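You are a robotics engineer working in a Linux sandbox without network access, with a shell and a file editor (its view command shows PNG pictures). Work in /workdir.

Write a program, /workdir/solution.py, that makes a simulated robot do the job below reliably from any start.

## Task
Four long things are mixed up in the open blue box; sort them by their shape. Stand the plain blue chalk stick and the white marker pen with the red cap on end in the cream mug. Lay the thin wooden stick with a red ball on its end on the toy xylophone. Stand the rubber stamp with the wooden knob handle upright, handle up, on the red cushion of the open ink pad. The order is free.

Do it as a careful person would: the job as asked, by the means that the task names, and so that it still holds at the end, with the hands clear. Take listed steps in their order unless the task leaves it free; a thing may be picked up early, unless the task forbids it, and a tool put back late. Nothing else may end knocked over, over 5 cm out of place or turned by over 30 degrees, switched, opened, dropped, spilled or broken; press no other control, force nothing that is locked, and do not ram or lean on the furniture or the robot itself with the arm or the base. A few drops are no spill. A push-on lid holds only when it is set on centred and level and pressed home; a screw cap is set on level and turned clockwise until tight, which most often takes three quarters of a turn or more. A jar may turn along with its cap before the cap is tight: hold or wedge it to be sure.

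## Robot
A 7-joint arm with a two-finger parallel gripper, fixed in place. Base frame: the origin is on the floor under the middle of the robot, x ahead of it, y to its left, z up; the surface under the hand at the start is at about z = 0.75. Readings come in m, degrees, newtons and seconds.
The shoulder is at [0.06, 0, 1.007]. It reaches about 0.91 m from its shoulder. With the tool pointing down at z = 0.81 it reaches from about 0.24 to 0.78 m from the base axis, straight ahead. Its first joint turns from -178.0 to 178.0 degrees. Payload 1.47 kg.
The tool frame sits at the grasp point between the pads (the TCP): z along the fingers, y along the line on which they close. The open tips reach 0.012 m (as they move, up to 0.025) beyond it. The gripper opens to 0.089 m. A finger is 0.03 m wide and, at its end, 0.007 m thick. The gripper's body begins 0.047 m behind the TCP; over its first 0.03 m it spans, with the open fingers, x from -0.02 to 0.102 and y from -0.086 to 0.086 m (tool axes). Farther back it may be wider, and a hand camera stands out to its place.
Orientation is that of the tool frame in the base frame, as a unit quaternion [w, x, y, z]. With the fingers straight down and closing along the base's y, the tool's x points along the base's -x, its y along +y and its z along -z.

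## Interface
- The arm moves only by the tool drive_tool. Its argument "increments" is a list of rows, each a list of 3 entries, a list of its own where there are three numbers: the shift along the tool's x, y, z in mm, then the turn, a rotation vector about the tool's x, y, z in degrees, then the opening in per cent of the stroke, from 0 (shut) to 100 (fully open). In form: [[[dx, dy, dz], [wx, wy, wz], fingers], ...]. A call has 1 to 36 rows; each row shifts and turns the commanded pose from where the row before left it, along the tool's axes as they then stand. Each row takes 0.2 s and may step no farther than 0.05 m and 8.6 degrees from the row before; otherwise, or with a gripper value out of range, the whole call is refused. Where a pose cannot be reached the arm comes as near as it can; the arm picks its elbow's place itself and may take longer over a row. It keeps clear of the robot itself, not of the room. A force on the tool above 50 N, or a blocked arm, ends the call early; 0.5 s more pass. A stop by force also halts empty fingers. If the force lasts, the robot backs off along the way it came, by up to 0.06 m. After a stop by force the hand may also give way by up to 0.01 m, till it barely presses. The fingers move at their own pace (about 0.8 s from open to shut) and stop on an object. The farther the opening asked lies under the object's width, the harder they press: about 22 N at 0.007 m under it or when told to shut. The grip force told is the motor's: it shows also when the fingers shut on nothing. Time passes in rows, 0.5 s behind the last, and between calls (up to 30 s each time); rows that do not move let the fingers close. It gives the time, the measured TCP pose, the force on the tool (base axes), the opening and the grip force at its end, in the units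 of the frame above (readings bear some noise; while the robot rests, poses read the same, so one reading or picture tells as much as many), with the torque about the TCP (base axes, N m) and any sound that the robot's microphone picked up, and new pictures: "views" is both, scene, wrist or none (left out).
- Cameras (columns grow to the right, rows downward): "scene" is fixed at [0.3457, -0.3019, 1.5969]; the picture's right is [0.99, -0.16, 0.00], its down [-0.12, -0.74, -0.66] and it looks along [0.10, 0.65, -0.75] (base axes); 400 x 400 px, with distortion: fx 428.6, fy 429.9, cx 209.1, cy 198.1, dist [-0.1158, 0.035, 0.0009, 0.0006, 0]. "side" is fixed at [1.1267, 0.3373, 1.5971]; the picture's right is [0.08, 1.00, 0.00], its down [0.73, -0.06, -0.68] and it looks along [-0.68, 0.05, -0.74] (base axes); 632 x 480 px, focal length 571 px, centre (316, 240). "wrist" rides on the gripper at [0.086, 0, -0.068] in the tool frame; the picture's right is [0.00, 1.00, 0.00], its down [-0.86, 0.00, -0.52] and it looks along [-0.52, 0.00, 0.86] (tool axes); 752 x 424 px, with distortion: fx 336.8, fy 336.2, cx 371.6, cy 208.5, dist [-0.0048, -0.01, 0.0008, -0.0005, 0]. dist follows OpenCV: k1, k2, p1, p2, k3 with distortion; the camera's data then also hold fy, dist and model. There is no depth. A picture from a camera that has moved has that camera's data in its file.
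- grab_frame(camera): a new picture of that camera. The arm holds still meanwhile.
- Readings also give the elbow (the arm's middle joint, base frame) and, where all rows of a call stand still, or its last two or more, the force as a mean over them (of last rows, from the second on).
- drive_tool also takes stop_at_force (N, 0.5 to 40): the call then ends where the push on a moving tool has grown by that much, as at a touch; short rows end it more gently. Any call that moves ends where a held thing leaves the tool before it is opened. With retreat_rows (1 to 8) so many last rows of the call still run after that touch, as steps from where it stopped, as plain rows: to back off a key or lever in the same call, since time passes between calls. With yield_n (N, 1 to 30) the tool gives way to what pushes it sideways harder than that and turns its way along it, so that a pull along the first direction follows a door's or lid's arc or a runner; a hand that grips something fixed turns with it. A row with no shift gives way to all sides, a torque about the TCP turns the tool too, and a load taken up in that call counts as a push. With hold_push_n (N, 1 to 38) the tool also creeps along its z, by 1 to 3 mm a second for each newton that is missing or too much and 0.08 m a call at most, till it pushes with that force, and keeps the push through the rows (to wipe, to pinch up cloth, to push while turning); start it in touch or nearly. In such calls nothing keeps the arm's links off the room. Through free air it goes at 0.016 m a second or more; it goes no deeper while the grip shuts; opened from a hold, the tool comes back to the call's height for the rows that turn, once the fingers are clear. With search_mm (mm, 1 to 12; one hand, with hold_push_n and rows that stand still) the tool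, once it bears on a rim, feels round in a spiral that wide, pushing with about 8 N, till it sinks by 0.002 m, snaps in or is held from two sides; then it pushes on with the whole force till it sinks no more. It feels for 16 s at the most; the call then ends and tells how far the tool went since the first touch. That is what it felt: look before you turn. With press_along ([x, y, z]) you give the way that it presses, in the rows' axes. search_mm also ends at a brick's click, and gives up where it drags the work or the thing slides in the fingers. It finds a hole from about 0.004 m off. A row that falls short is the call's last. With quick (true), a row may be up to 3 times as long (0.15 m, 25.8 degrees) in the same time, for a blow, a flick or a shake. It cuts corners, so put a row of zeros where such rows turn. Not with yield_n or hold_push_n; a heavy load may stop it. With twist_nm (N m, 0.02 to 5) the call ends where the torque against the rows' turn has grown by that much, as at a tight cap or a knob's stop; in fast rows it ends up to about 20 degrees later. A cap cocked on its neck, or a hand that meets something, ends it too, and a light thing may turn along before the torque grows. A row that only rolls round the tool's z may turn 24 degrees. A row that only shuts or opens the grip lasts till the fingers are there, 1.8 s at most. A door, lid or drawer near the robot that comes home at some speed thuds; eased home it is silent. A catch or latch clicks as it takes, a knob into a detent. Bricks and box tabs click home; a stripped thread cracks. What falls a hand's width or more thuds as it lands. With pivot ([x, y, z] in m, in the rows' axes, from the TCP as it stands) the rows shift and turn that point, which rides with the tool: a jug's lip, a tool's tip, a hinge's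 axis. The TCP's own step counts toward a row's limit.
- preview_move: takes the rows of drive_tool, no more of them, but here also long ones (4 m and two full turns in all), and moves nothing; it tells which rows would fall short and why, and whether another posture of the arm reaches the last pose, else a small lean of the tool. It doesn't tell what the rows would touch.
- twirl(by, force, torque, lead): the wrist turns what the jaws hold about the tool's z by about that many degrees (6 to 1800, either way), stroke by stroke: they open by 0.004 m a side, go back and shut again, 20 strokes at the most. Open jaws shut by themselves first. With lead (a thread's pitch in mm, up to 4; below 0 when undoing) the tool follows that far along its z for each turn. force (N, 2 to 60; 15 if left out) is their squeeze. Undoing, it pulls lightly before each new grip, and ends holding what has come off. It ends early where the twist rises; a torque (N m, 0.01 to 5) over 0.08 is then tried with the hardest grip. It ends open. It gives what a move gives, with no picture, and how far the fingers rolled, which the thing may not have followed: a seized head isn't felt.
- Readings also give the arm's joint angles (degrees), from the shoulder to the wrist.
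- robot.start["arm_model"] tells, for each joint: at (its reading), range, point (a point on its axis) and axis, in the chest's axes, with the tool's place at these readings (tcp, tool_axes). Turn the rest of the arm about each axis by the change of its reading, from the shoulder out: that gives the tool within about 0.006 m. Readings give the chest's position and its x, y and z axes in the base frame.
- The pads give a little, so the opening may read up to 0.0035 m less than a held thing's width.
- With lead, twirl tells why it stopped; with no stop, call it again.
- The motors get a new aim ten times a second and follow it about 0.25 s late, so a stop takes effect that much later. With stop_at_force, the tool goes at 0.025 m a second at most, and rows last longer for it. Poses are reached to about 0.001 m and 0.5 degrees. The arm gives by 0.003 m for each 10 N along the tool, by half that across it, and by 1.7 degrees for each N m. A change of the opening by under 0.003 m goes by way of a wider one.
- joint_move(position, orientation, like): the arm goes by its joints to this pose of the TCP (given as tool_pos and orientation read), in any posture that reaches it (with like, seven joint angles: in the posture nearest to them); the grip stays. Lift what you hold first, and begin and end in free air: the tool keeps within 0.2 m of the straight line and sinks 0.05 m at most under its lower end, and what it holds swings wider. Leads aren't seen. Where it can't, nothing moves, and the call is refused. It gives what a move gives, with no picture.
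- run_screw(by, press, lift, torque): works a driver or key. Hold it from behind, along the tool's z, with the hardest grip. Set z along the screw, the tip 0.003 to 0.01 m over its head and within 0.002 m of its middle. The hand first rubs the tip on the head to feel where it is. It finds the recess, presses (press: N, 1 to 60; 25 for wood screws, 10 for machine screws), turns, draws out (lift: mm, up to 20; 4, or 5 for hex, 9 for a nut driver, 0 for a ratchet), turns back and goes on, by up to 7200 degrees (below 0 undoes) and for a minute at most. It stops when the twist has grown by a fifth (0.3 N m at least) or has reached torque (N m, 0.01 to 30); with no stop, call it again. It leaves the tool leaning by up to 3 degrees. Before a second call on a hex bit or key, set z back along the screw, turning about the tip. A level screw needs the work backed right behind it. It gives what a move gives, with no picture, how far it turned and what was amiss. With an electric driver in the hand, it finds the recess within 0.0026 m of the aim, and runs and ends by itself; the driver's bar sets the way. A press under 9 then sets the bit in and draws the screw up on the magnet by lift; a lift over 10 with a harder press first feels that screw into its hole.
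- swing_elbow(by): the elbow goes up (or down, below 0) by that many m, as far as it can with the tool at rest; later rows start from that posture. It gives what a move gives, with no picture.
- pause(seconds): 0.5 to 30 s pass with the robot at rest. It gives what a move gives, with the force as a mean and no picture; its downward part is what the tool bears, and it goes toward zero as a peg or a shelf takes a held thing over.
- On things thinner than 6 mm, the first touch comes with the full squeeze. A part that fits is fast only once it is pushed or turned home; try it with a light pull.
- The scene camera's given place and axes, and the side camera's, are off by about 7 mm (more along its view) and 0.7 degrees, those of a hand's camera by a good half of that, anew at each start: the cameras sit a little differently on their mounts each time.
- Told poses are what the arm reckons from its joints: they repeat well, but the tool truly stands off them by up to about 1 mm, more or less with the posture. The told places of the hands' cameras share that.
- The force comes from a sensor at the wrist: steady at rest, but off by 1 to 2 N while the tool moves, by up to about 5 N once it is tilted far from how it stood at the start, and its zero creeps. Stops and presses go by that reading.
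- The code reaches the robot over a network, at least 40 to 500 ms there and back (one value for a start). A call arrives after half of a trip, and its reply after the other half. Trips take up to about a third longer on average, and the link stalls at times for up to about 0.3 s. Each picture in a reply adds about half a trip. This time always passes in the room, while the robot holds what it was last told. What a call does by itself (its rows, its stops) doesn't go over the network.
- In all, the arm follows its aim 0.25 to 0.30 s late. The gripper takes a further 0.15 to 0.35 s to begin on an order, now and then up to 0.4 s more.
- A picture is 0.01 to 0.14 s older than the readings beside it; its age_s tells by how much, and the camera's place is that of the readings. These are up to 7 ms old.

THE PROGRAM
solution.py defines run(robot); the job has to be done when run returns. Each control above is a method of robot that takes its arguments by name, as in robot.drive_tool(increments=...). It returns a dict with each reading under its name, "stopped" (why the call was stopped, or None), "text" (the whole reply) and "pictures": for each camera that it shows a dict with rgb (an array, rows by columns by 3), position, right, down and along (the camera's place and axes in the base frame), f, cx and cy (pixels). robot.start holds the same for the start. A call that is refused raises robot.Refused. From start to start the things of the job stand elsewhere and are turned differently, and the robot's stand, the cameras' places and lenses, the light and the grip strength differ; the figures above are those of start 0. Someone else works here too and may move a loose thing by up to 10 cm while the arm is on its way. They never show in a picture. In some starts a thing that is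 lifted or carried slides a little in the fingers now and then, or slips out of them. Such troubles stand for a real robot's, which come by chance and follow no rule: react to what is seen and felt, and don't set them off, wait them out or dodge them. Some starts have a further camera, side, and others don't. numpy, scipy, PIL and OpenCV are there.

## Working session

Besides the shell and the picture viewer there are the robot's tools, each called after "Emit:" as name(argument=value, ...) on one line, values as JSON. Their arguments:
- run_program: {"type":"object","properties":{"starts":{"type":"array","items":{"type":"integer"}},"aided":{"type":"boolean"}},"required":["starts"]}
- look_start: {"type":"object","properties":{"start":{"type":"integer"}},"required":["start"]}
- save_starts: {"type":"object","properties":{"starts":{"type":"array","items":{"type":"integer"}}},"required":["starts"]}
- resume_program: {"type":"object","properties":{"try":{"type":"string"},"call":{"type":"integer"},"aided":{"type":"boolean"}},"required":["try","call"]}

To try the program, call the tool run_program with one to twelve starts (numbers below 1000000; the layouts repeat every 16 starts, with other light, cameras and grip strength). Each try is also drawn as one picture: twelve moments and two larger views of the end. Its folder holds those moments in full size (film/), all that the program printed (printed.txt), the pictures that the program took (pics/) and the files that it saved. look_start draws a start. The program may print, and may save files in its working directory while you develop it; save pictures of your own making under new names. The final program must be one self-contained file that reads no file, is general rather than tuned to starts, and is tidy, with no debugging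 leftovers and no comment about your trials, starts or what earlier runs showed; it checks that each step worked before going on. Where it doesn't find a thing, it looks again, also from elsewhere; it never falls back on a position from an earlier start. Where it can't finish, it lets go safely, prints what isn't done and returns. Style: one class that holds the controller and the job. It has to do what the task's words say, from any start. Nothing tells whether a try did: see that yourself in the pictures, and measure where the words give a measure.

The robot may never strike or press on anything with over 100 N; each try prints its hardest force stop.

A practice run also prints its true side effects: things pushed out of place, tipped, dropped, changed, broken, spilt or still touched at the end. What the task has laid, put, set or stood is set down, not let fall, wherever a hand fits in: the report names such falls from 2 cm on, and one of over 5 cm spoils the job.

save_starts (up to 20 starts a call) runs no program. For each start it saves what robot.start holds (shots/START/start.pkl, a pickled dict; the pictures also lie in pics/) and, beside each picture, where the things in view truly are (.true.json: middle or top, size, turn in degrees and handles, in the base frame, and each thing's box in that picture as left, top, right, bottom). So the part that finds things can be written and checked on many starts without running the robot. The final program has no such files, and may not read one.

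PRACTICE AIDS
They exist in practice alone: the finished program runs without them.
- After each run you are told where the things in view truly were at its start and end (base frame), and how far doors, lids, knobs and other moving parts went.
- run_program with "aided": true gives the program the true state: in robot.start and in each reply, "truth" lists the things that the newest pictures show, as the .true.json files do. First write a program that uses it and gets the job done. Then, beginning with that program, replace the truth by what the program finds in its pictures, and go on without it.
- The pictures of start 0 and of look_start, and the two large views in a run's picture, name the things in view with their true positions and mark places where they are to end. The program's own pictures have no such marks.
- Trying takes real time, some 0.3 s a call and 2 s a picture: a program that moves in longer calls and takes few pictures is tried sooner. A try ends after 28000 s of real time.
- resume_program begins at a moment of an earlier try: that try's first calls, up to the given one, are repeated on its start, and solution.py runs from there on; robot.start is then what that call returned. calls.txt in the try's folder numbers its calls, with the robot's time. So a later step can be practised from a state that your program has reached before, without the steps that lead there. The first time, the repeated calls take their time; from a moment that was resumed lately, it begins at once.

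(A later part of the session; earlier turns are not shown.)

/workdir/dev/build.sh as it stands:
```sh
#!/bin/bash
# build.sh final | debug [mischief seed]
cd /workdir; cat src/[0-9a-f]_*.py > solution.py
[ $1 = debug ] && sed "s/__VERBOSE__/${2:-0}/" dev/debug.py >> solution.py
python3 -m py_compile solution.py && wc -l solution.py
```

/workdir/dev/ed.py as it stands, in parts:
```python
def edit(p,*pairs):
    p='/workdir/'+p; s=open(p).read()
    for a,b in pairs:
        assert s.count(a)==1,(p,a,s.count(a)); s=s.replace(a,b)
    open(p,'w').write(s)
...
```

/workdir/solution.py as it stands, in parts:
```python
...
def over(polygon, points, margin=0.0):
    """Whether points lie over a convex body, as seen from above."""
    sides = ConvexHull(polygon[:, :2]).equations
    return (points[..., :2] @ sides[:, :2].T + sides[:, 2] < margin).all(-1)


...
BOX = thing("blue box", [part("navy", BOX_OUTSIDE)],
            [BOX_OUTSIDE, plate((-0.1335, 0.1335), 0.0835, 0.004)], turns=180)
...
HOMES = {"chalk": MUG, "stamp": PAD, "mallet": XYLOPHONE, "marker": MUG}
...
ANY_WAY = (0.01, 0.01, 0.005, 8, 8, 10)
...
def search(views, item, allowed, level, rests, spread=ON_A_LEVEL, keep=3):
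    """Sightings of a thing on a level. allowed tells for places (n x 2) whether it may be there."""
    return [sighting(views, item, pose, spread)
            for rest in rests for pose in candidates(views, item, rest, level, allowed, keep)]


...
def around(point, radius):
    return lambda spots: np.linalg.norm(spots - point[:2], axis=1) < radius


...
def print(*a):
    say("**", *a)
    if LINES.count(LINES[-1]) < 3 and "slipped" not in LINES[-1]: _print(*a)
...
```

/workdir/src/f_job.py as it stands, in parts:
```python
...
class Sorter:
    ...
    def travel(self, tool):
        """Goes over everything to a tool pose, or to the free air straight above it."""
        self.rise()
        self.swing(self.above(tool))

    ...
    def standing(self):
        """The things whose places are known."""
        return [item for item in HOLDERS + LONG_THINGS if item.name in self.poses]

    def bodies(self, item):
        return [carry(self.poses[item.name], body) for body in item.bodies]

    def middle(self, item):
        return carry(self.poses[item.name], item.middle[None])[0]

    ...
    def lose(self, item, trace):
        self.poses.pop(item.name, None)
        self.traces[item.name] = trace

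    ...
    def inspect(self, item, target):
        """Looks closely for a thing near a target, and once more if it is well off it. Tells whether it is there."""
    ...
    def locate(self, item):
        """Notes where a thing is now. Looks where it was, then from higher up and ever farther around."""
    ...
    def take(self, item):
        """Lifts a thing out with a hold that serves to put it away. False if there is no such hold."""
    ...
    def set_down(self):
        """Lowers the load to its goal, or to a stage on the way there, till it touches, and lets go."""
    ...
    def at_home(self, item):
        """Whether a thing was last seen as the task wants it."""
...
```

```bash
cd /workdir; cat src/f_job.py
```

```text
# ----------------------------------------------------------------- the job

SURE = {"blue box": 0.5, "mug": 0.36, "ink pad": 0.42, "xylophone": 0.55,
        "chalk": 0.52, "stamp": 0.55, "mallet": 0.55, "marker": 0.45}   # the least score of a true sighting
PLAIN = 0.72        # a score that leaves no doubt
ROUNDS, ATTEMPTS = 5, 7   # how often the things are gone through, and each is tried in a round
SIDES = ((-0.02, 0.07), (-0.02, -0.07))   # where the camera stands off a thing for a pair of views


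class Sorter:
    """Sorts the four long things out of the blue box. A step that fails raises RuntimeError."""

    def __init__(self, robot):
        self.robot, self.reading = robot, robot.start
        self.arm = make_arm(robot.start["arm_model"], np.array(robot.start["chest position"]))
        picture = robot.start["pictures"]["wrist"]
        self.white = table_white(picture["rgb"])
        self.mount = invert(self.tool) @ told_pose(picture)
        self.opening = STROKE
        self.poses = {}      # by name, where each thing was last seen
        self.traces = {}     # by name, where to begin looking for a thing that is lost
        self.clutter = None
        self.load = None     # the thing in the fingers
        self.held = None     # its pose in the tool frame
        self.width = None    # its width between the fingers
        self.origin = None   # the tool's pose where it was taken
        self.setbacks = {item.name: 0 for item in LONG_THINGS}
        self.random = np.random.default_rng(0)   # so that a step that has failed is tried a little differently

    # ---- moving

    @property
    def tool(self):
        pose = shift(*self.reading["tool_pos"])
        pose[:3, :3] = Rotation.from_quat(np.roll(self.reading["orientation"], -1)).as_matrix()
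        return pose

    def still_row(self):
        return [[0, 0, 0], [0, 0, 0], 100 * self.opening / STROKE]

    def drive(self, poses, **options):
        """Moves the tool through poses, or till it is stopped."""
        before = np.r_[self.tool[None], poses[:-1]]
        rows = [[(1000 * step[:3, 3]).tolist(), np.degrees(turning(np.eye(4), step)).tolist(), self.still_row()[2]]
                for step in invert(before) @ poses] + [self.still_row()]
        for first in range(0, len(rows), 36):
            self.reading = self.robot.drive_tool(increments=rows[first:first + 36], **options)
            if self.reading["stopped"]:
                break
        self.check_grip()

    def check_arrival(self):
        if self.reading["stopped"]:
            raise RuntimeError(f"a move has ended early: {self.reading['stopped']}")

    def move(self, poses, **options):
        """Moves the tool through poses, all the way."""
        self.drive(poses, **options)
        self.check_arrival()

    def set_fingers(self, opening):
        self.opening = min(opening, STROKE)
        self.reading = self.robot.drive_tool(increments=[self.still_row()] * 3)

    def check_grip(self):
        if self.load and self.reading["gripper_width"] < 0.5 * self.width:
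            item, self.load = self.load, None
            self.lose(item, np.r_[self.tool[:2, 3], TABLE])
            raise RuntimeError(f"the {item.name} has slipped out")

    def extent(self):
        """The corners of the hand and its load, in the tool frame."""
        bodies = finger_bodies(0.0) + finger_bodies(STROKE) + hand_bodies(STROKE)
        return np.concatenate(bodies + ([carry(self.held, self.load.points)] if self.load else []))

    def above(self, tool):
        """The tool pose raised till the hand and its load pass over everything."""
        clear = max([self.top(item) for item in self.standing()] + [TABLE + 0.1]) + (0.03 if self.load else 0.02)
        return shift(z=max(0.0, clear - carry(tool, self.extent())[:, 2].min())) @ tool

    def rise(self):
        goal = self.above(self.tool)
        if apart(self.tool, goal)[0] > 0.005:
            self.move(between(self.tool, goal, 0.012))

    def travel(self, tool):
        """Goes over everything to a tool pose, or to the free air straight above it."""
        self.rise()
        self.swing(self.above(tool))

    def swing(self, goal, splits=3):
        """Goes by the joints, elbow up; by way of a roomier pose where the hand would dip, stray or come too near."""
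        joints, cost = postures(self.arm, goal[None])
        if not np.isfinite(cost[0]):
            raise self.robot.Refused("a place is out of reach")
        way = forward(self.arm, np.linspace(self.reading["joint angles"], joints[0], 11))[0]
        dip = max(self.above(pose)[2, 3] - pose[2, 3] for pose in way)
        stray = np.linalg.norm(way[5, :3, 3] - (way[0] + way[-1])[:3, 3] / 2)
        near = from_column(self.arm, way)
        if splits and (dip > 0.008 or stray > 0.12 or near.min() < min(near[0], near[-1], 0.17) - 0.01):
            outward = turn("z", heading(way[5, :3, 3] - self.arm.shoulder))[:3, 0]
            vias = np.array([shift(*((max(0, 0.2 - near[i]) + extra) * outward + dip / 2 * UP)) @ self.above(way[i])
                             for extra in (0, 0.05, 0.1) for i in (5, 4, 6)])
            self.swing(vias[np.isfinite(postures(self.arm, vias)[1]).argmax()], splits - 1)
            self.swing(goal, splits - 1)
            return
        orientation = np.roll(Rotation.from_matrix(goal[:3, :3]).as_quat(), 1)
        self.reading = self.robot.joint_move(position=goal[:3, 3].tolist(), orientation=orientation.tolist(),
                                             like=joints[0].tolist())
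        self.check_grip()
        self.check_arrival()

    # ---- looking

    def look(self):
        """A picture from the hand's camera, without the fingers."""
        self.reading = self.robot.drive_tool(increments=[self.still_row()], views="wrist")
        self.check_grip()
        picture = self.reading["pictures"]["wrist"]
        self.white = table_white(picture["rgb"], self.white)
        view = make_view(picture, self.white, self.tool @ self.mount)
        view.tool = self.tool
        return masked(view, [carry(self.tool, body) for body in finger_bodies(self.reading["gripper_width"])])

    def viewpoint(self, target, distance, offset=(0, 0), yaw=0):
        """A tool pose from which the camera faces a target from above, as nearly as the arm allows, or None.

        offset shifts the camera outward and to the left; yaw turns the picture."""
        bearing = heading(target - self.arm.shoulder)
        frame = shift(*target) @ turn("z", bearing)
        roll, pitch, spin = (grid.ravel() for grid in np.meshgrid(
            np.arange(-30, 31, 7.5), np.arange(-60, 31, 7.5), np.arange(-90, 91, 30.0)))
        cameras = (frame @ turn("x", roll) @ turn("y", pitch) @ turn("z", spin - 90) @ turn("x", 180)
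                   @ shift(z=-distance))
        aside = np.copysign(22, -offset[1]) if self.load else 0   # past the load, which fills the middle
        tools = cameras @ turn("y", aside) @ invert(self.mount)
        miss = np.linalg.norm((invert(frame) @ cameras)[:, :2, 3] - offset, axis=1)
        cost = (miss / 0.06) ** 2 + ((spin - yaw) / 60) ** 2
        some = np.argsort(cost)[:500]
        joints, awkward = postures(self.arm, tools[some])
        cost = cost[some] + awkward + np.abs(joints - self.reading["joint angles"]).max(1) / 300
        return tools[some[cost.argmin()]] if np.isfinite(cost.min()) and abs(bearing) < 120 else None

    def look_at(self, target, distance, offsets=SIDES, yaws=(0, 0, 0)):
        """Views of a target from those of some viewpoints that the arm can reach."""
        views = []
        for offset, yaw in zip(offsets, yaws):
            for other_way in (0, 60, -60):
                tool = self.viewpoint(target, distance, offset, yaw + other_way)
                with suppress(self.robot.Refused):
                    if tool is not None:
                        self.travel(tool)
                        views.append(self.look())
                    break
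        return views

    # ---- knowing where things are

    def standing(self):
        """The things whose places are known."""
        return [item for item in HOLDERS + LONG_THINGS if item.name in self.poses]

    def bodies(self, item):
        return [carry(self.poses[item.name], body) for body in item.bodies]

    def middle(self, item):
        return carry(self.poses[item.name], item.middle[None])[0]

    def top(self, item):
        return carry(self.poses[item.name], item.points)[:, 2].max()

    def mouth(self, holder, height):
        """The space above the opening of the box or the mug; what is inside is seen through it."""
        opening = self.bodies(holder)[1] * [1, 1, 0] + (TABLE + holder.length) * UP
        return np.r_[opening, opening + height * UP]

    def holder_of(self, item):
        """The holder that a thing is in or on, if any."""
        return next((holder for holder in self.standing() if holder.name not in HOMES and item.name in HOMES
                     and over(self.bodies(holder)[0], self.middle(item))), None)

    def contents(self, holder):
        return [item for item in self.standing() if self.holder_of(item) is holder]

    def lose(self, item, trace):
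        self.poses.pop(item.name, None)
        self.traces[item.name] = trace

    def note(self, item, pose):
        """Notes where a thing is. What is in a holder has gone along if that was moved."""
        if item.name in self.poses:
            old, alike = self.poses[item.name], pose @ turn("z", np.arange(0, 360, item.turns))
            pose = alike[apart(old, alike)[1].argmin()]
            for content in self.contents(item) if apart(old, pose)[0] > 0.008 else ():
                self.poses[content.name] = pose @ invert(old) @ self.poses[content.name]
        self.poses[item.name] = pose

    def unhidden(self, view, item, holder, place=None):
        """What is left of a view for seeing a thing in or on a holder (None: on the table), at a place if known."""
        def off(point):
            return np.linalg.norm((point - view.pose[:3, 3])[:2])

        others = [other for other in self.standing() if other is not item and other is not holder
                  and (other.name in HOMES or (holder is None and item.name in HOMES))
                  and (holder is not MUG or other.length > item.length)
                  and (place is None or off(self.middle(other)) < off(place) + 0.03)]
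        hidden = [body for other in others for body in self.bodies(other)]
        if self.load:
            hidden += [carry(view.tool @ self.held, body) for body in self.load.bodies]
        if holder is not BOX and holder is not MUG:
            return masked(view, hidden)
        rim = TABLE + holder.length
        above_rim = 0.06 if place is None else max(0.0, self.top(item) - rim)
        return masked(view, hidden, [self.mouth(holder, above_rim)], rim if holder is MUG else 0.0)

    def views_of(self, views, item):
        """What is left of views for seeing a thing where it is thought to be."""
        return [self.unhidden(view, item, self.holder_of(item), self.middle(item)) for view in views]

    def in_sight(self, views, item):
        return likeness(self.views_of(views, item), item.parts, self.poses[item.name])[1] > 0.45

    def grounds(self, views, item, allowed):
        """What a thing may rest on: the holder (None: the table), the views of it, the places and the level."""
        for holder in self.standing() if item.name in HOMES else ():
            if holder.name not in HOMES and (holder is not MUG or HOMES[item.name] is MUG):
                yield (holder, [self.unhidden(view, item, holder) for view in views],
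                       lambda spots, body=self.bodies(holder)[0]: allowed(spots) & over(body, spots, 0.02),
                       TABLE + surface_height(holder))
        yield None, [self.unhidden(view, item, None) for view in views], allowed, TABLE

    def best_sighting(self, views, item, allowed):
        """Searches views for a thing: at rest, else leaning or on top of something."""
        grounds = list(self.grounds(views, item, allowed))
        found = [entry for _, shown, places, level in grounds
                 for entry in search(shown, item, places, level, item.rests)]
        if item.name in self.poses:
            found.append(sighting(self.views_of(views, item), item, self.poses[item.name]))
        if item.name in HOMES and best_of(found)[1] < PLAIN and len(views) > 1:
            for holder, shown, places, level in grounds:
                odd = search(shown, item, places, level, item.leans, ANY_WAY, keep=1)
                for rise in (0.012, 0.025, 0.045, 0.09) if holder is None else (0.012,):
                    odd += search(shown, item, places, level + rise, item.rests, ANY_WAY, keep=1)
                found += [(pose, score - 0.08) for pose, score in odd]
        return best_of(found)

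    def find(self, views, item, allowed):
        """Notes where views show a thing; tells whether they do."""
        pose, score = self.best_sighting(views, item, allowed)
        if score > SURE[item.name]:
            self.note(item, pose)
        return score > SURE[item.name]

    def confirm(self, view, item, patience):
        """Refines a thing's place from close by. False if it isn't there or seems more likely to be elsewhere."""
        if not self.in_sight([view], item):
            return True
        pose, score = sighting(self.views_of([view], item), item, self.poses[item.name], WITHOUT_TURNING)
        rival, rival_score = self.best_sighting([view], item, around(self.middle(item), 0.15))
        elsewhere = np.linalg.norm(carry(rival - pose, item.middle[None])[0, :2]) > 0.004
        if score < 0.14 / patience or (elsewhere and rival_score > score + 0.15 * patience):
            return False
        self.poses[item.name] = pose
        return True

    def update(self, views, target, sought):
        """Brings up to date the other things that views of a target show well."""
        for item in self.standing():
            if item is not sought and np.linalg.norm(self.middle(item) - target) < 0.16 and self.in_sight(views, item):
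                self.find(views, item, around(self.middle(item), 0.15))

    def inspect(self, item, target):
        """Looks closely for a thing near a target, and once more if it is well off it. Tells whether it is there."""
        for _ in range(3):
            views = self.look_at(target, 0.3)
            if not views:
                break
            self.update(views, target, item)
            if not self.find(views, item, around(target, 0.2)):
                break
            if around(target, 0.05)(self.middle(item)[None, :2]):
                return True
            target = self.middle(item)
        return False

    def locate(self, item):
        """Notes where a thing is now. Looks where it was, then from higher up and ever farther around."""
        trace = self.middle(item) if item.name in self.poses else self.traces[item.name]
        if self.inspect(item, trace):
            return
        rings = lathe((0, 0.22), sides=5), lathe((0, 0.45), sides=7)
        for target in trace + np.concatenate([np.zeros((1, 3)), *rings]):
            views = self.look_at(target, 0.45, ((0.04, 0.1), (-0.1, -0.1)))
            if views and self.find(views, item, around(target, 0.4)) and self.inspect(item, self.middle(item)):
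                return
        self.lose(item, trace)
        raise RuntimeError(f"the {item.name} is not to be seen")

    def survey(self):
        """Finds the box, from views of it the camera's true mount, and then everything else."""
        picture = self.robot.start["pictures"]["scene"]
        scene = make_view(picture, table_white(picture["rgb"]), told_pose(picture))
        guess = best_of(search([scene], BOX, around(self.arm.shoulder, 0.9), TABLE, BOX.rests))[0]
        self.traces[BOX.name] = np.r_[(self.tool if guess is None else guess)[:2, 3], TABLE + 0.05]
        self.locate(BOX)
        box = self.middle(BOX)
        wide = [view for angle, reach in ((28, 0.58), (0, 0.62), (-28, 0.58), (-10, 0.35)) for view in
                self.look_at(turn("z", heading(box) + angle)[:3, 0] * reach + TABLE * UP, 0.58, [(0, 0)])]
        close = self.look_at(box, 0.33, ((-0.04, 0.04), (-0.06, 0), (-0.04, -0.04)), (-80, 0, 80))
        correction, self.poses[BOX.name] = fit_camera(wide + close, BOX.parts, self.poses[BOX.name])
        self.mount = self.mount @ correction
        self.clutter = clutter_heights(wide + close)
        for item in HOLDERS[1:] + LONG_THINGS:
            self.traces[item.name] = box
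            self.find(close if item.name in HOMES else wide, item, around(box, 0.2 if item.name in HOMES else 0.8))

    # ---- handling

    def check_hold(self, view):
        """Notes how a load for the narrow mug sits in the fingers now. For the others, touch will do."""
        if HOMES[self.load.name] is MUG:
            points = carry(self.tool @ self.held, self.load.points)
            for holder in (BOX, MUG):
                if holder.name in self.poses and over(self.bodies(holder)[0],
                                                      points[points[:, 2] < TABLE + holder.length]).any():
                    view = masked(view, within=[self.mouth(holder, 0.15)])
            self.held = fit_in_hand(view, self.load, self.held)

    def world(self, item):
        """The planner's picture of everything but one thing."""
        others = [other for other in self.standing() if other is not item]
        return make_world(self.arm, {other.name: self.poses[other.name] for other in others},
                          [body for other in others for body in self.bodies(other)], self.clutter)

    def descend(self, item, aim, watched, heights):
        """Comes down in steps to heights above the tool pose that aim gives, with a look before each.

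        watched is the thing that the aim depends on, if any."""
        planned = aim()
        self.travel(planned)
        for height in heights:
            view = self.look()
            if watched and height == heights[0] and not self.in_sight([view], watched):
                self.locate(watched)
                self.travel(planned)
                view = self.look()
            if self.load:
                self.check_hold(view)
            if watched and not self.confirm(view, watched, 1 + self.setbacks[item.name] / 3):
                raise RuntimeError(f"the {watched.name} has moved")
            distance, angle = apart(planned, aim())
            if distance > 0.008 or angle > 8:
                raise RuntimeError(f"the way planned for the {item.name} no longer fits")
            level = shift(z=self.tool[2, 3] - aim()[2, 3]) @ aim()
            self.move(np.r_[between(self.tool, level, 0.004), between(level, shift(z=height) @ aim(), 0.005)],
                      stop_at_force=6)

    def take(self, item):
        """Lifts a thing out with a hold that serves to put it away. False if there is no such hold."""
        world = self.world(item)
        holds = grasps(world, item, self.poses[item.name])
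        holds.costs += self.random.uniform(0, min(0.2 * self.setbacks[item.name], 2), len(holds.costs))
        move = plan(world, item, holds)
        if not move:
            return False
        grip, width = invert(self.poses[item.name]) @ holds.tools[move[0]], holds.widths[move[0]]
        self.set_fingers(holds.openings[move[0]])
        self.descend(item, lambda: self.poses[item.name] @ grip, item, (0.04, 0.0))
        self.set_fingers(0.0)
        if not -0.005 < self.reading["gripper_width"] - width < 0.004:
            raise RuntimeError(f"the fingers have missed the {item.name}")
        self.load, self.held, self.width, self.origin = item, holds.held[move[0]], width, self.tool
        del self.poses[item.name]
        self.rise()
        self.check_hold(self.look())
        return True

    def drag(self, item):
        """Draws a thing that cannot be taken out into the open, with the tips of the shut fingers."""
        stroke = drag_stroke(self.world(item), item, self.poses[item.name], self.random)
        if stroke is None:
            raise RuntimeError(f"the {item.name} cannot be got at")
        touch = invert(self.poses[item.name]) @ stroke[0]
        self.set_fingers(0.0)
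        self.descend(item, lambda: self.poses[item.name] @ touch, item, (0.012,))
        self.drive(between(self.tool, shift(z=-0.02) @ self.tool, 0.001), stop_at_force=3)
        if not self.reading["stopped"]:
            raise RuntimeError(f"the fingers have missed the {item.name}")
        self.move(between(self.tool, stroke[1] @ invert(stroke[0]) @ self.tool, 0.002), hold_push_n=4)

    def set_down(self):
        """Lowers the load to its goal, or to a stage on the way there, till it touches, and lets go."""
        item = self.load
        hold = SimpleNamespace(held=self.held[None], widths=np.array([self.width]), costs=np.zeros(1))
        move = plan(self.world(item), item, hold)
        if not move:
            raise RuntimeError(f"there is no clear way to set the {item.name} down")
        holder = HOMES[item.name] if move[2] else None
        home = self.poses[HOMES[item.name].name]

        def aim():
            return (self.poses[holder.name] @ invert(home) @ move[1] if holder else move[1]) @ invert(self.held)

        self.descend(item, aim, holder, (0.06, 0.025))
        self.drive(between(self.tool, shift(z=-0.012) @ aim(), 0.001), stop_at_force=3)
        touched = self.reading["stopped"]
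        self.check_hold(self.look())
        if not touched or apart(self.tool, aim())[0] > (0.015 if holder is MUG else 0.03):
            raise RuntimeError(f"the {item.name} has not come to rest where it should")
        self.poses[item.name] = aim() @ self.held
        self.load = None
        self.set_fingers(self.width + RELEASE_GAP)

    def deliver(self, item):
        """Sets the load down; where that fails, it looks for the place anew and tries again."""
        for again in (False, True, True):
            with self.trying(item):
                if again:
                    self.locate(HOMES[item.name])
                self.set_down()
            if not self.load:
                break

    def withdraw(self):
        """Takes the hand up into free air, empty and open. A load is put back where it was taken."""
        if self.load:
            self.travel(self.origin)
            self.drive(between(self.tool, self.origin, 0.002), stop_at_force=3)
            self.lose(self.load, self.origin[:3, 3])
            self.load = None
        if self.opening == 0 and self.reading["gripper_width"] > 0.002:
            self.set_fingers(self.reading["gripper_width"] + RELEASE_GAP)
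        self.rise()
        if self.opening < STROKE:
            self.set_fingers(STROKE)

    def at_home(self, item):
        """Whether a thing was last seen as the task wants it."""
        if item.name not in self.poses or self.holder_of(item) is not HOMES[item.name]:
            return False
        pose, surface = self.poses[item.name], self.bodies(HOMES[item.name])[1]
        if abs(carry(pose, item.points)[:, 2].min() - surface[0, 2]) > 0.015:
            return False
        if item is STAMP:
            return pose[2, 2] > 0.98 and over(surface, carry(pose, item.bodies[0]), 0.001).all()
        if item is MALLET:
            return abs(pose[2, 2]) < 0.2 and over(surface, carry(pose, np.outer((0.08, 0.125), UP))).all()
        return abs(pose[2, 2]) > 0.75

    @contextmanager
    def trying(self, item=None):
        """Tells of a step that fails, counts it against a thing, and goes on behind it."""
        try:
            yield
        except (RuntimeError, self.robot.Refused) as setback:
            print(f"setback: {setback}")
            if item:
                self.setbacks[item.name] += 1

    def sort(self, item, may_drag):
        """Brings one thing to its place, starting over where a step fails. True if it was there already."""
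        for attempt in range(ATTEMPTS):
            with self.trying(item):
                self.withdraw()
                self.locate(item)
                if self.at_home(item):
                    return attempt == 0
                self.locate(HOMES[item.name])
                if self.take(item):
                    self.deliver(item)
                elif may_drag:
                    self.drag(item)
                else:
                    break
        return False

    def run(self):
        """Sorts all four things, round after round till one finds nothing left to do."""
        for round_number in range(ROUNDS):
            with self.trying():
                if self.clutter is None:
                    self.survey()
                # The marker waits for the chalk, which needs the empty mug.
                if all([(item is not MARKER or self.at_home(CHALK) or round_number == ROUNDS - 1)
                        and self.sort(item, round_number > 0) for item in LONG_THINGS]):
                    break
        with self.trying():
            self.withdraw()
        undone = [item.name for item in LONG_THINGS if not self.at_home(item)]
        print(f"not done: {', '.join(undone)}" if undone else "all four things are in their places")


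def run(robot):
    Sorter(robot).run()
```

```bash
cd /workdir; cat dev/debug.py; cat dev/ev2.sh; cat dev/ed.py
```

```text
# ======== development only ========
import pickle, time, traceback, zlib, base64
np.set_printoptions(precision=4, suppress=True, linewidth=200)
TRUE_NAMES = {"chalk": "chalk stick", "stamp": "rubber stamp", "marker": "marker pen", "mallet": "xylophone mallet",
              "blue box": "gift box", "mug": "mug", "ink pad": "ink pad", "xylophone": "toy xylophone"}
LOG, LINES = [], []
_print = print
def say(*a): LINES.append(" ".join(map(str, a)))
def print(*a):
    say("**", *a)
    if LINES.count(LINES[-1]) < 3 and "slipped" not in LINES[-1]: _print(*a)
class Spy:
    def __init__(self, robot):
        self._r = robot; self.start = robot.start; self.Refused = robot.Refused; self.n = 0
    def __getattr__(self, name):
        f = getattr(self._r, name)
        def g(**k):
            try: r = f(**k); self.n += 1
            except self.Refused as e:
                self.n += 1; say(f"   [call {self.n}] REFUSED {e} {str(k)[:300]}"); raise
            if r.get("stopped"): say(f"   [call {self.n} t={r['clock']:.1f}] stopped: {r['stopped'][:50]} F={r['ft_force']} w={r['gripper_width']} z={r['tool_pos'][2]}")
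            return r
        return g
class Debug(Sorter):
    last_truth = []; seen = {}
    def err(self, item, pose):
        t = next((t for t in self.last_truth if t["name"] == TRUE_NAMES[item.name]), None)
        if not t: return ""
        m = carry(pose, item.middle[None])[0] + (0.0035 * UP if item is MALLET else 0)
        if item is PAD: return f"err {1e3*(pose[:2,3]-t['top'][:2]).round(4)}" if 'top' in t else ""
        if item is MUG:
            a = np.radians(t['yaw']); c = np.array(t['centre'][:2]) - 0.0185*np.array([np.cos(a), np.sin(a)]) if 'centre' in t else np.array(t['top'][:2])
            return f"err {1e3*(pose[:2,3]-c).round(4)}"
        return f"err {1e3*(m-t['centre']).round(4)} tilt {t.get('tilt')}" if 'centre' in t else ""
    def look(self):
        v = super().look(); v.number = len(LOG)
        self.last_truth = self.reading.get("truth") or []
        if isinstance(self.last_truth, dict): self.last_truth = self.last_truth.get("things", [])
        self.last_truth = [t for t in self.last_truth if t["name"] != "gift box" or BOX.name not in self.poses or np.linalg.norm(self.middle(BOX) - t.get("centre", 0)) < 0.15]
        for t in self.last_truth:
            if t["name"].startswith(("nail", "rice")) or (t["name"] == "gift box" and BOX.name not in self.poses): continue
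            c = np.array(t.get('centre', t.get('top', [0, 0, 0]))); k = t['name'], 'centre' in t
            if k in self.seen and np.linalg.norm(c - self.seen[k][0]) > 0.006 and t['name'] not in self.seen[k][2] | {self.load and TRUE_NAMES[self.load.name]}:
                say(f"  TRUTH {t['name']} moved {1e3*(c-self.seen[k][0]).round(3)} between v{self.seen[k][1]} and v{v.number}")
            self.seen[k] = c, v.number, set()
        for e in self.seen.values(): e[2].add(self.load and TRUE_NAMES[self.load.name])
        LOG.append(dict(picture=self.reading["pictures"]["wrist"], tool=self.tool, mount=self.mount, white=self.white, width=self.reading["gripper_width"],
                        poses=dict(self.poses), load=self.load and self.load.name, held=self.held, truth=self.last_truth, call=self.robot.n, clock=self.reading["clock"],
                        force=self.reading["ft_force"], moment=self.reading["moment"]))
        return v
    def mark(self):
        LOG[-1].update(after=dict(self.poses), held_after=self.held)
    def score(self, views, item):
        return "%.2f/%.2f" % likeness(self.views_of(views, item), item.parts, self.poses[item.name])
    def confirm(self, view, item, patience):
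        before = self.poses[item.name]; ok = super().confirm(view, item, patience); self.mark()
        d = apart(before, self.poses[item.name])
        say(f"  confirm {item.name} v{view.number} {ok} {self.score([view], item)} moved {1e3*d[0]:.1f}mm {d[1]:.1f}deg {self.err(item, self.poses[item.name])}")
        return ok
    def find(self, views, item, *a):
        t0 = time.process_time(); ok = super().find(views, item, *a); self.mark()
        say(f"  find {item.name} v{[v.number for v in views]} {ok} {time.process_time()-t0:.1f}s", f"{self.score(views, item)} {self.middle(item).round(3)} up {self.poses[item.name][2,2]:.2f} {self.err(item, self.poses[item.name])}" if ok else "")
        return ok
    def check_hold(self, view):
        before = self.held; super().check_hold(view); self.mark(); d = apart(before @ shift(*self.load.middle), self.held @ shift(*self.load.middle))
        t = next((t for t in self.last_truth if t["name"] == TRUE_NAMES[self.load.name]), None)
        say(f"  hold {self.load.name} v{view.number} moved {1e3*d[0]:.1f}mm {d[1]:.1f}deg w={self.reading['gripper_width']} {self.err(self.load, self.tool @ self.held)}")
        if t and 'centre' in t:
            off = t['centre'] - carry(self.tool @ self.held, self.load.middle[None])[0] - (0.0035 * UP if self.load is MALLET else 0)
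            if np.linalg.norm(off) > 0.004:
                say(f"  SLID {self.load.name} v{view.number} base {1e3*off.round(4)} tool {1e3*(off@self.tool[:3,:3]).round(4)} tilt {t['tilt']} up {(self.tool@self.held)[2,2]:.2f}")
                if CHEAT: self.held = invert(self.tool) @ shift(*off) @ self.tool @ self.held
    def travel(self, tool):
        super().travel(tool); q = postures(self.arm, self.tool[None])[0][0]; d = np.abs(q - self.reading["joint angles"]).max()
        e = apart(self.tool, self.above(tool))
        if d > 12 or e[0] > 0.003 or e[1] > 1: say(f"  travel: off {1e3*e[0]:.1f}mm {e[1]:.1f}deg joints {self.reading['joint angles']} planned {q.round()}")
    def take(self, item):
        say(f"take {item.name} call {self.robot.n} t={self.reading['clock']:.0f}"); r = super().take(item)
        if not r: say('** x: no plan')
        return r
    def drag(self, item):
        say(f'** x: drag {item.name} call {self.robot.n}'); super().drag(item); say(f"  drag end {self.tool[:3,3]} F={self.reading['ft_force']}")
    def set_down(self):
        say(f"set {self.load.name} call {self.robot.n} t={self.reading['clock']:.0f} lean {np.degrees(np.arccos(-self.tool[2,2])):.0f} w={self.reading['gripper_width']} grip={self.reading['gripper_force']}"); super().set_down()
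    dropped = set()
    def deliver(self, item):
        if MISCHIEF and item.name not in self.dropped:
            self.dropped.add(item.name); rng = np.random.default_rng(int(1e4 * sum(self.robot.start["tool_pos"])) + len(self.dropped) + 7 * MISCHIEF); kind = rng.choice(3, p=PLACES)
            here = carry(self.tool @ self.held, item.middle[None])[0]; box = self.poses[BOX.name]
            to = [here, carry(box, np.array([[rng.uniform(-.1, .1), rng.uniform(-.05, .05), 0]]))[0], here + rng.uniform(.4, .8) * (self.middle(HOMES[item.name]) - here)][kind]
            if kind:
                try: self.travel(shift(to[0], to[1]) @ turn("z", rng.uniform(-50, 50)) @ shift(-here[0], -here[1]) @ self.tool)
                except RuntimeError as e: say(e)
            say(f"** x: DROP {item.name} kind {kind} call {self.robot.n}")
            self.set_fingers(self.width + 0.006); self.set_fingers(0.0); self.check_grip()
        super().deliver(item)
CHEAT, MISCHIEF, PLACES = False, __VERBOSE__, (.35, .35, .3)
STATE = None
_stroke = drag_stroke
def drag_stroke(world, item, pose, random):
    r = _stroke(world, item, pose, random)
    if r: say(f"** x: stroke {1e3*(r[1]-r[0])[:2,3].round(3)} from {r[0][:3,3].round(3)} tip-thing {1e3*carry(invert(pose), carry(r[0], fingertip(0)*UP[None]))[0].round(3)} z {r[0][:3,2].round(2)} x {r[0][:3,0].round(2)}")
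    return r
def scenario(s): pass
def run(robot):
    if STATE:
        st = pickle.loads(zlib.decompress(base64.b85decode(STATE))); now = robot.drive_tool(increments=[[[0,0,0],[0,0,0],min(100, 100*robot.start["gripper_width"]/STROKE)]], views="wrist")
        spy = Spy(robot); spy.start = {**st["start"], **now}; spy.start["chest position"] = st["start"]["chest position"]; s = Debug(spy); spy.n = st["call"] + 1
        s.mount, s.white, s.clutter, s.poses = st["mount"], st["white"], st["clutter"], st["poses"]; s.traces = {i.name: s.middle(BOX) for i in HOLDERS + LONG_THINGS}
    else: s = Debug(Spy(robot))
    try: scenario(s); s.run()
    except Exception: print(traceback.format_exc(limit=-4))
    print("end t", s.reading["clock"], "calls", s.robot.n, "pics", len(LOG), "cpu", round(time.process_time()))
    for e in LOG: e["picture"] = {**e["picture"], "rgb": cv2.imencode(".png", e["picture"]["rgb"])[1]}
    pickle.dump(dict(log=LOG, clutter=s.clutter, start={k: v for k, v in s.robot.start.items() if k != "pictures"}), open("log.pkl", "wb"))
    open("log.txt", "w").write("\n".join(LINES) + "\n")
#!/bin/bash
# the story of a run
for d in "$@"; do for r in /workdir/runs/$d; do echo "== $r"; python3 - $r/log.txt <<'P' | cut -c1-${W:-135} | sed -n "${S:-1},$((${S:-1}+${N:-40}))p"
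import sys,re
L=open(sys.argv[1]).read().split('\n'); out=[]
for i,l in enumerate(L):
    if l.startswith('take') or 'x: drag' in l and 0:
        it=l.split()[1]; f=next((x for x in L[i::-1] if x.startswith(f'  find {it}')),''); out.append('T '+l.split()[3]+' '+re.sub(r' True \S+s','',f[7:]))
    elif l.startswith('set'): out.append('  '+' '.join(l.split()[:4]))
    elif re.search(r'\*\* |TRUTH|REFUSED|travel:',l) and 'slipped' not in l or 'SLID' in l and 'SLID' not in ''.join(L[i-4:i]): out.append('  '+l.strip().replace('setback: ',''))
print('\n'.join(out))
P
done; done
def edit(p,*pairs):
    p='/workdir/'+p; s=open(p).read()
    for a,b in pairs:
        assert s.count(a)==1,(p,a,s.count(a)); s=s.replace(a,b)
    open(p,'w').write(s)
def swap(p,a,b,new):
    """replace from a up to (not including) b"""
    p='/workdir/'+p; s=open(p).read(); i=s.index(a); j=s.index(b,i+1) if b else len(s)
    open(p,'w').write(s[:i]+new+s[j:])
```

```bash
cd /workdir; cp -r src dev/old/src5; cat > src/0_doc.py <<'E'
"""Sorts four long things out of a blue box: chalk and marker into the mug, the mallet onto
the xylophone, the stamp onto the ink pad.

Each thing has a simple shape model, which is fitted to the pictures of the hand's camera.
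A planner picks a hold that serves both to take a thing and to set it down; where there is
none, the thing is laid down and taken anew, or first drawn out into the open. Every step is
checked by sight or touch, and the job ends once a whole round finds all four in their places.
"""
E
cd dev; python3 - <<'E'
from ed import *
edit('src/f_job.py',
('''            for holder, shown, places, level in grounds:
                odd = search(shown, item, places, level, item.leans, ANY_WAY, keep=1)
''','''            for holder, shown, places, level in self.grounds(views, item, lambda at: allowed(at) & self.by_holders(at)):
                odd = search(shown, item, places, level, item.leans, ANY_WAY, keep=1)
'''),
('''        """Searches views for a thing: at rest, else leaning or on top of something."""
        grounds = list(self.grounds(views, item, allowed))
        found = [entry for _, shown, places, level in grounds
''','''        """Searches views for a thing: at rest, else leaning on a holder or on top of something there."""
        found = [entry for _, shown, places, level in self.grounds(views, item, allowed)
'''),
('''    def contents(self, holder):''','''    def by_holders(self, spots):
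        """Whether places are in or next to a holder."""
        return np.any([over(self.bodies(holder)[0], spots, 0.12)
                       for holder in self.standing() if holder.name not in HOMES], axis=0)

    def contents(self, holder):'''),
('''        """Notes where a thing is now. Looks where it was, then from higher up and ever farther around."""''',
 '''        """Looks for a thing where it was, then from higher up and ever farther around. Tells whether it is found."""'''),
('''        if self.inspect(item, trace):
            return
''','''        if self.inspect(item, trace):
            return True
'''),
('''self.inspect(item, self.middle(item)):
                return
        self.lose(item, trace)
        raise RuntimeError(f"the {item.name} is not to be seen")
''','''self.inspect(item, self.middle(item)):
                return True
        print(f"the {item.name} is not to be seen")
        self.lose(item, trace)
        return False
'''),
('''        self.locate(BOX)
''','''        if not self.locate(BOX):
            raise RuntimeError("nothing can be sorted without the box")
'''),
('''                self.locate(watched)
                self.travel(planned)
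''','''                if not self.locate(watched):
                    raise RuntimeError(f"the {watched.name} is gone")
                self.travel(planned)
'''),
('''                if again:
                    self.locate(HOMES[item.name])
                self.set_down()
''','''                if again and not self.locate(HOMES[item.name]):
                    break
                self.set_down()
'''),
('''                self.locate(item)
                if self.at_home(item):
                    return attempt == 0
                self.locate(HOMES[item.name])
                if self.take(item):
''','''                if not self.locate(item):
                    break
                if self.at_home(item):
                    return attempt == 0
                if not self.locate(HOMES[item.name]):
                    break
                if self.take(item):
'''),
('except (RuntimeError, self.robot.Refused) as setback:','except (RuntimeError, ValueError, self.robot.Refused) as setback:'),
)
E
cd ..; dev/build.sh debug 0; awk 'length>120' solution.py | head -5 | cut -c1-80; cat src/[0-9a-f]_*.py | awk 'length>120' | wc -l
```

```text
1621 solution.py
            if r.get("stopped"): say(f"   [call {self.n} t={r['clock']:.1f}] sto
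            a = np.radians(t['yaw']); c = np.array(t['centre'][:2]) - 0.0185*np.
        self.last_truth = [t for t in self.last_truth if t["name"] != "gift box"
            if t["name"].startswith(("nail", "rice")) or (t["name"] == "gift box
            if k in self.seen and np.linalg.norm(c - self.seen[k][0]) > 0.006 an
0
```

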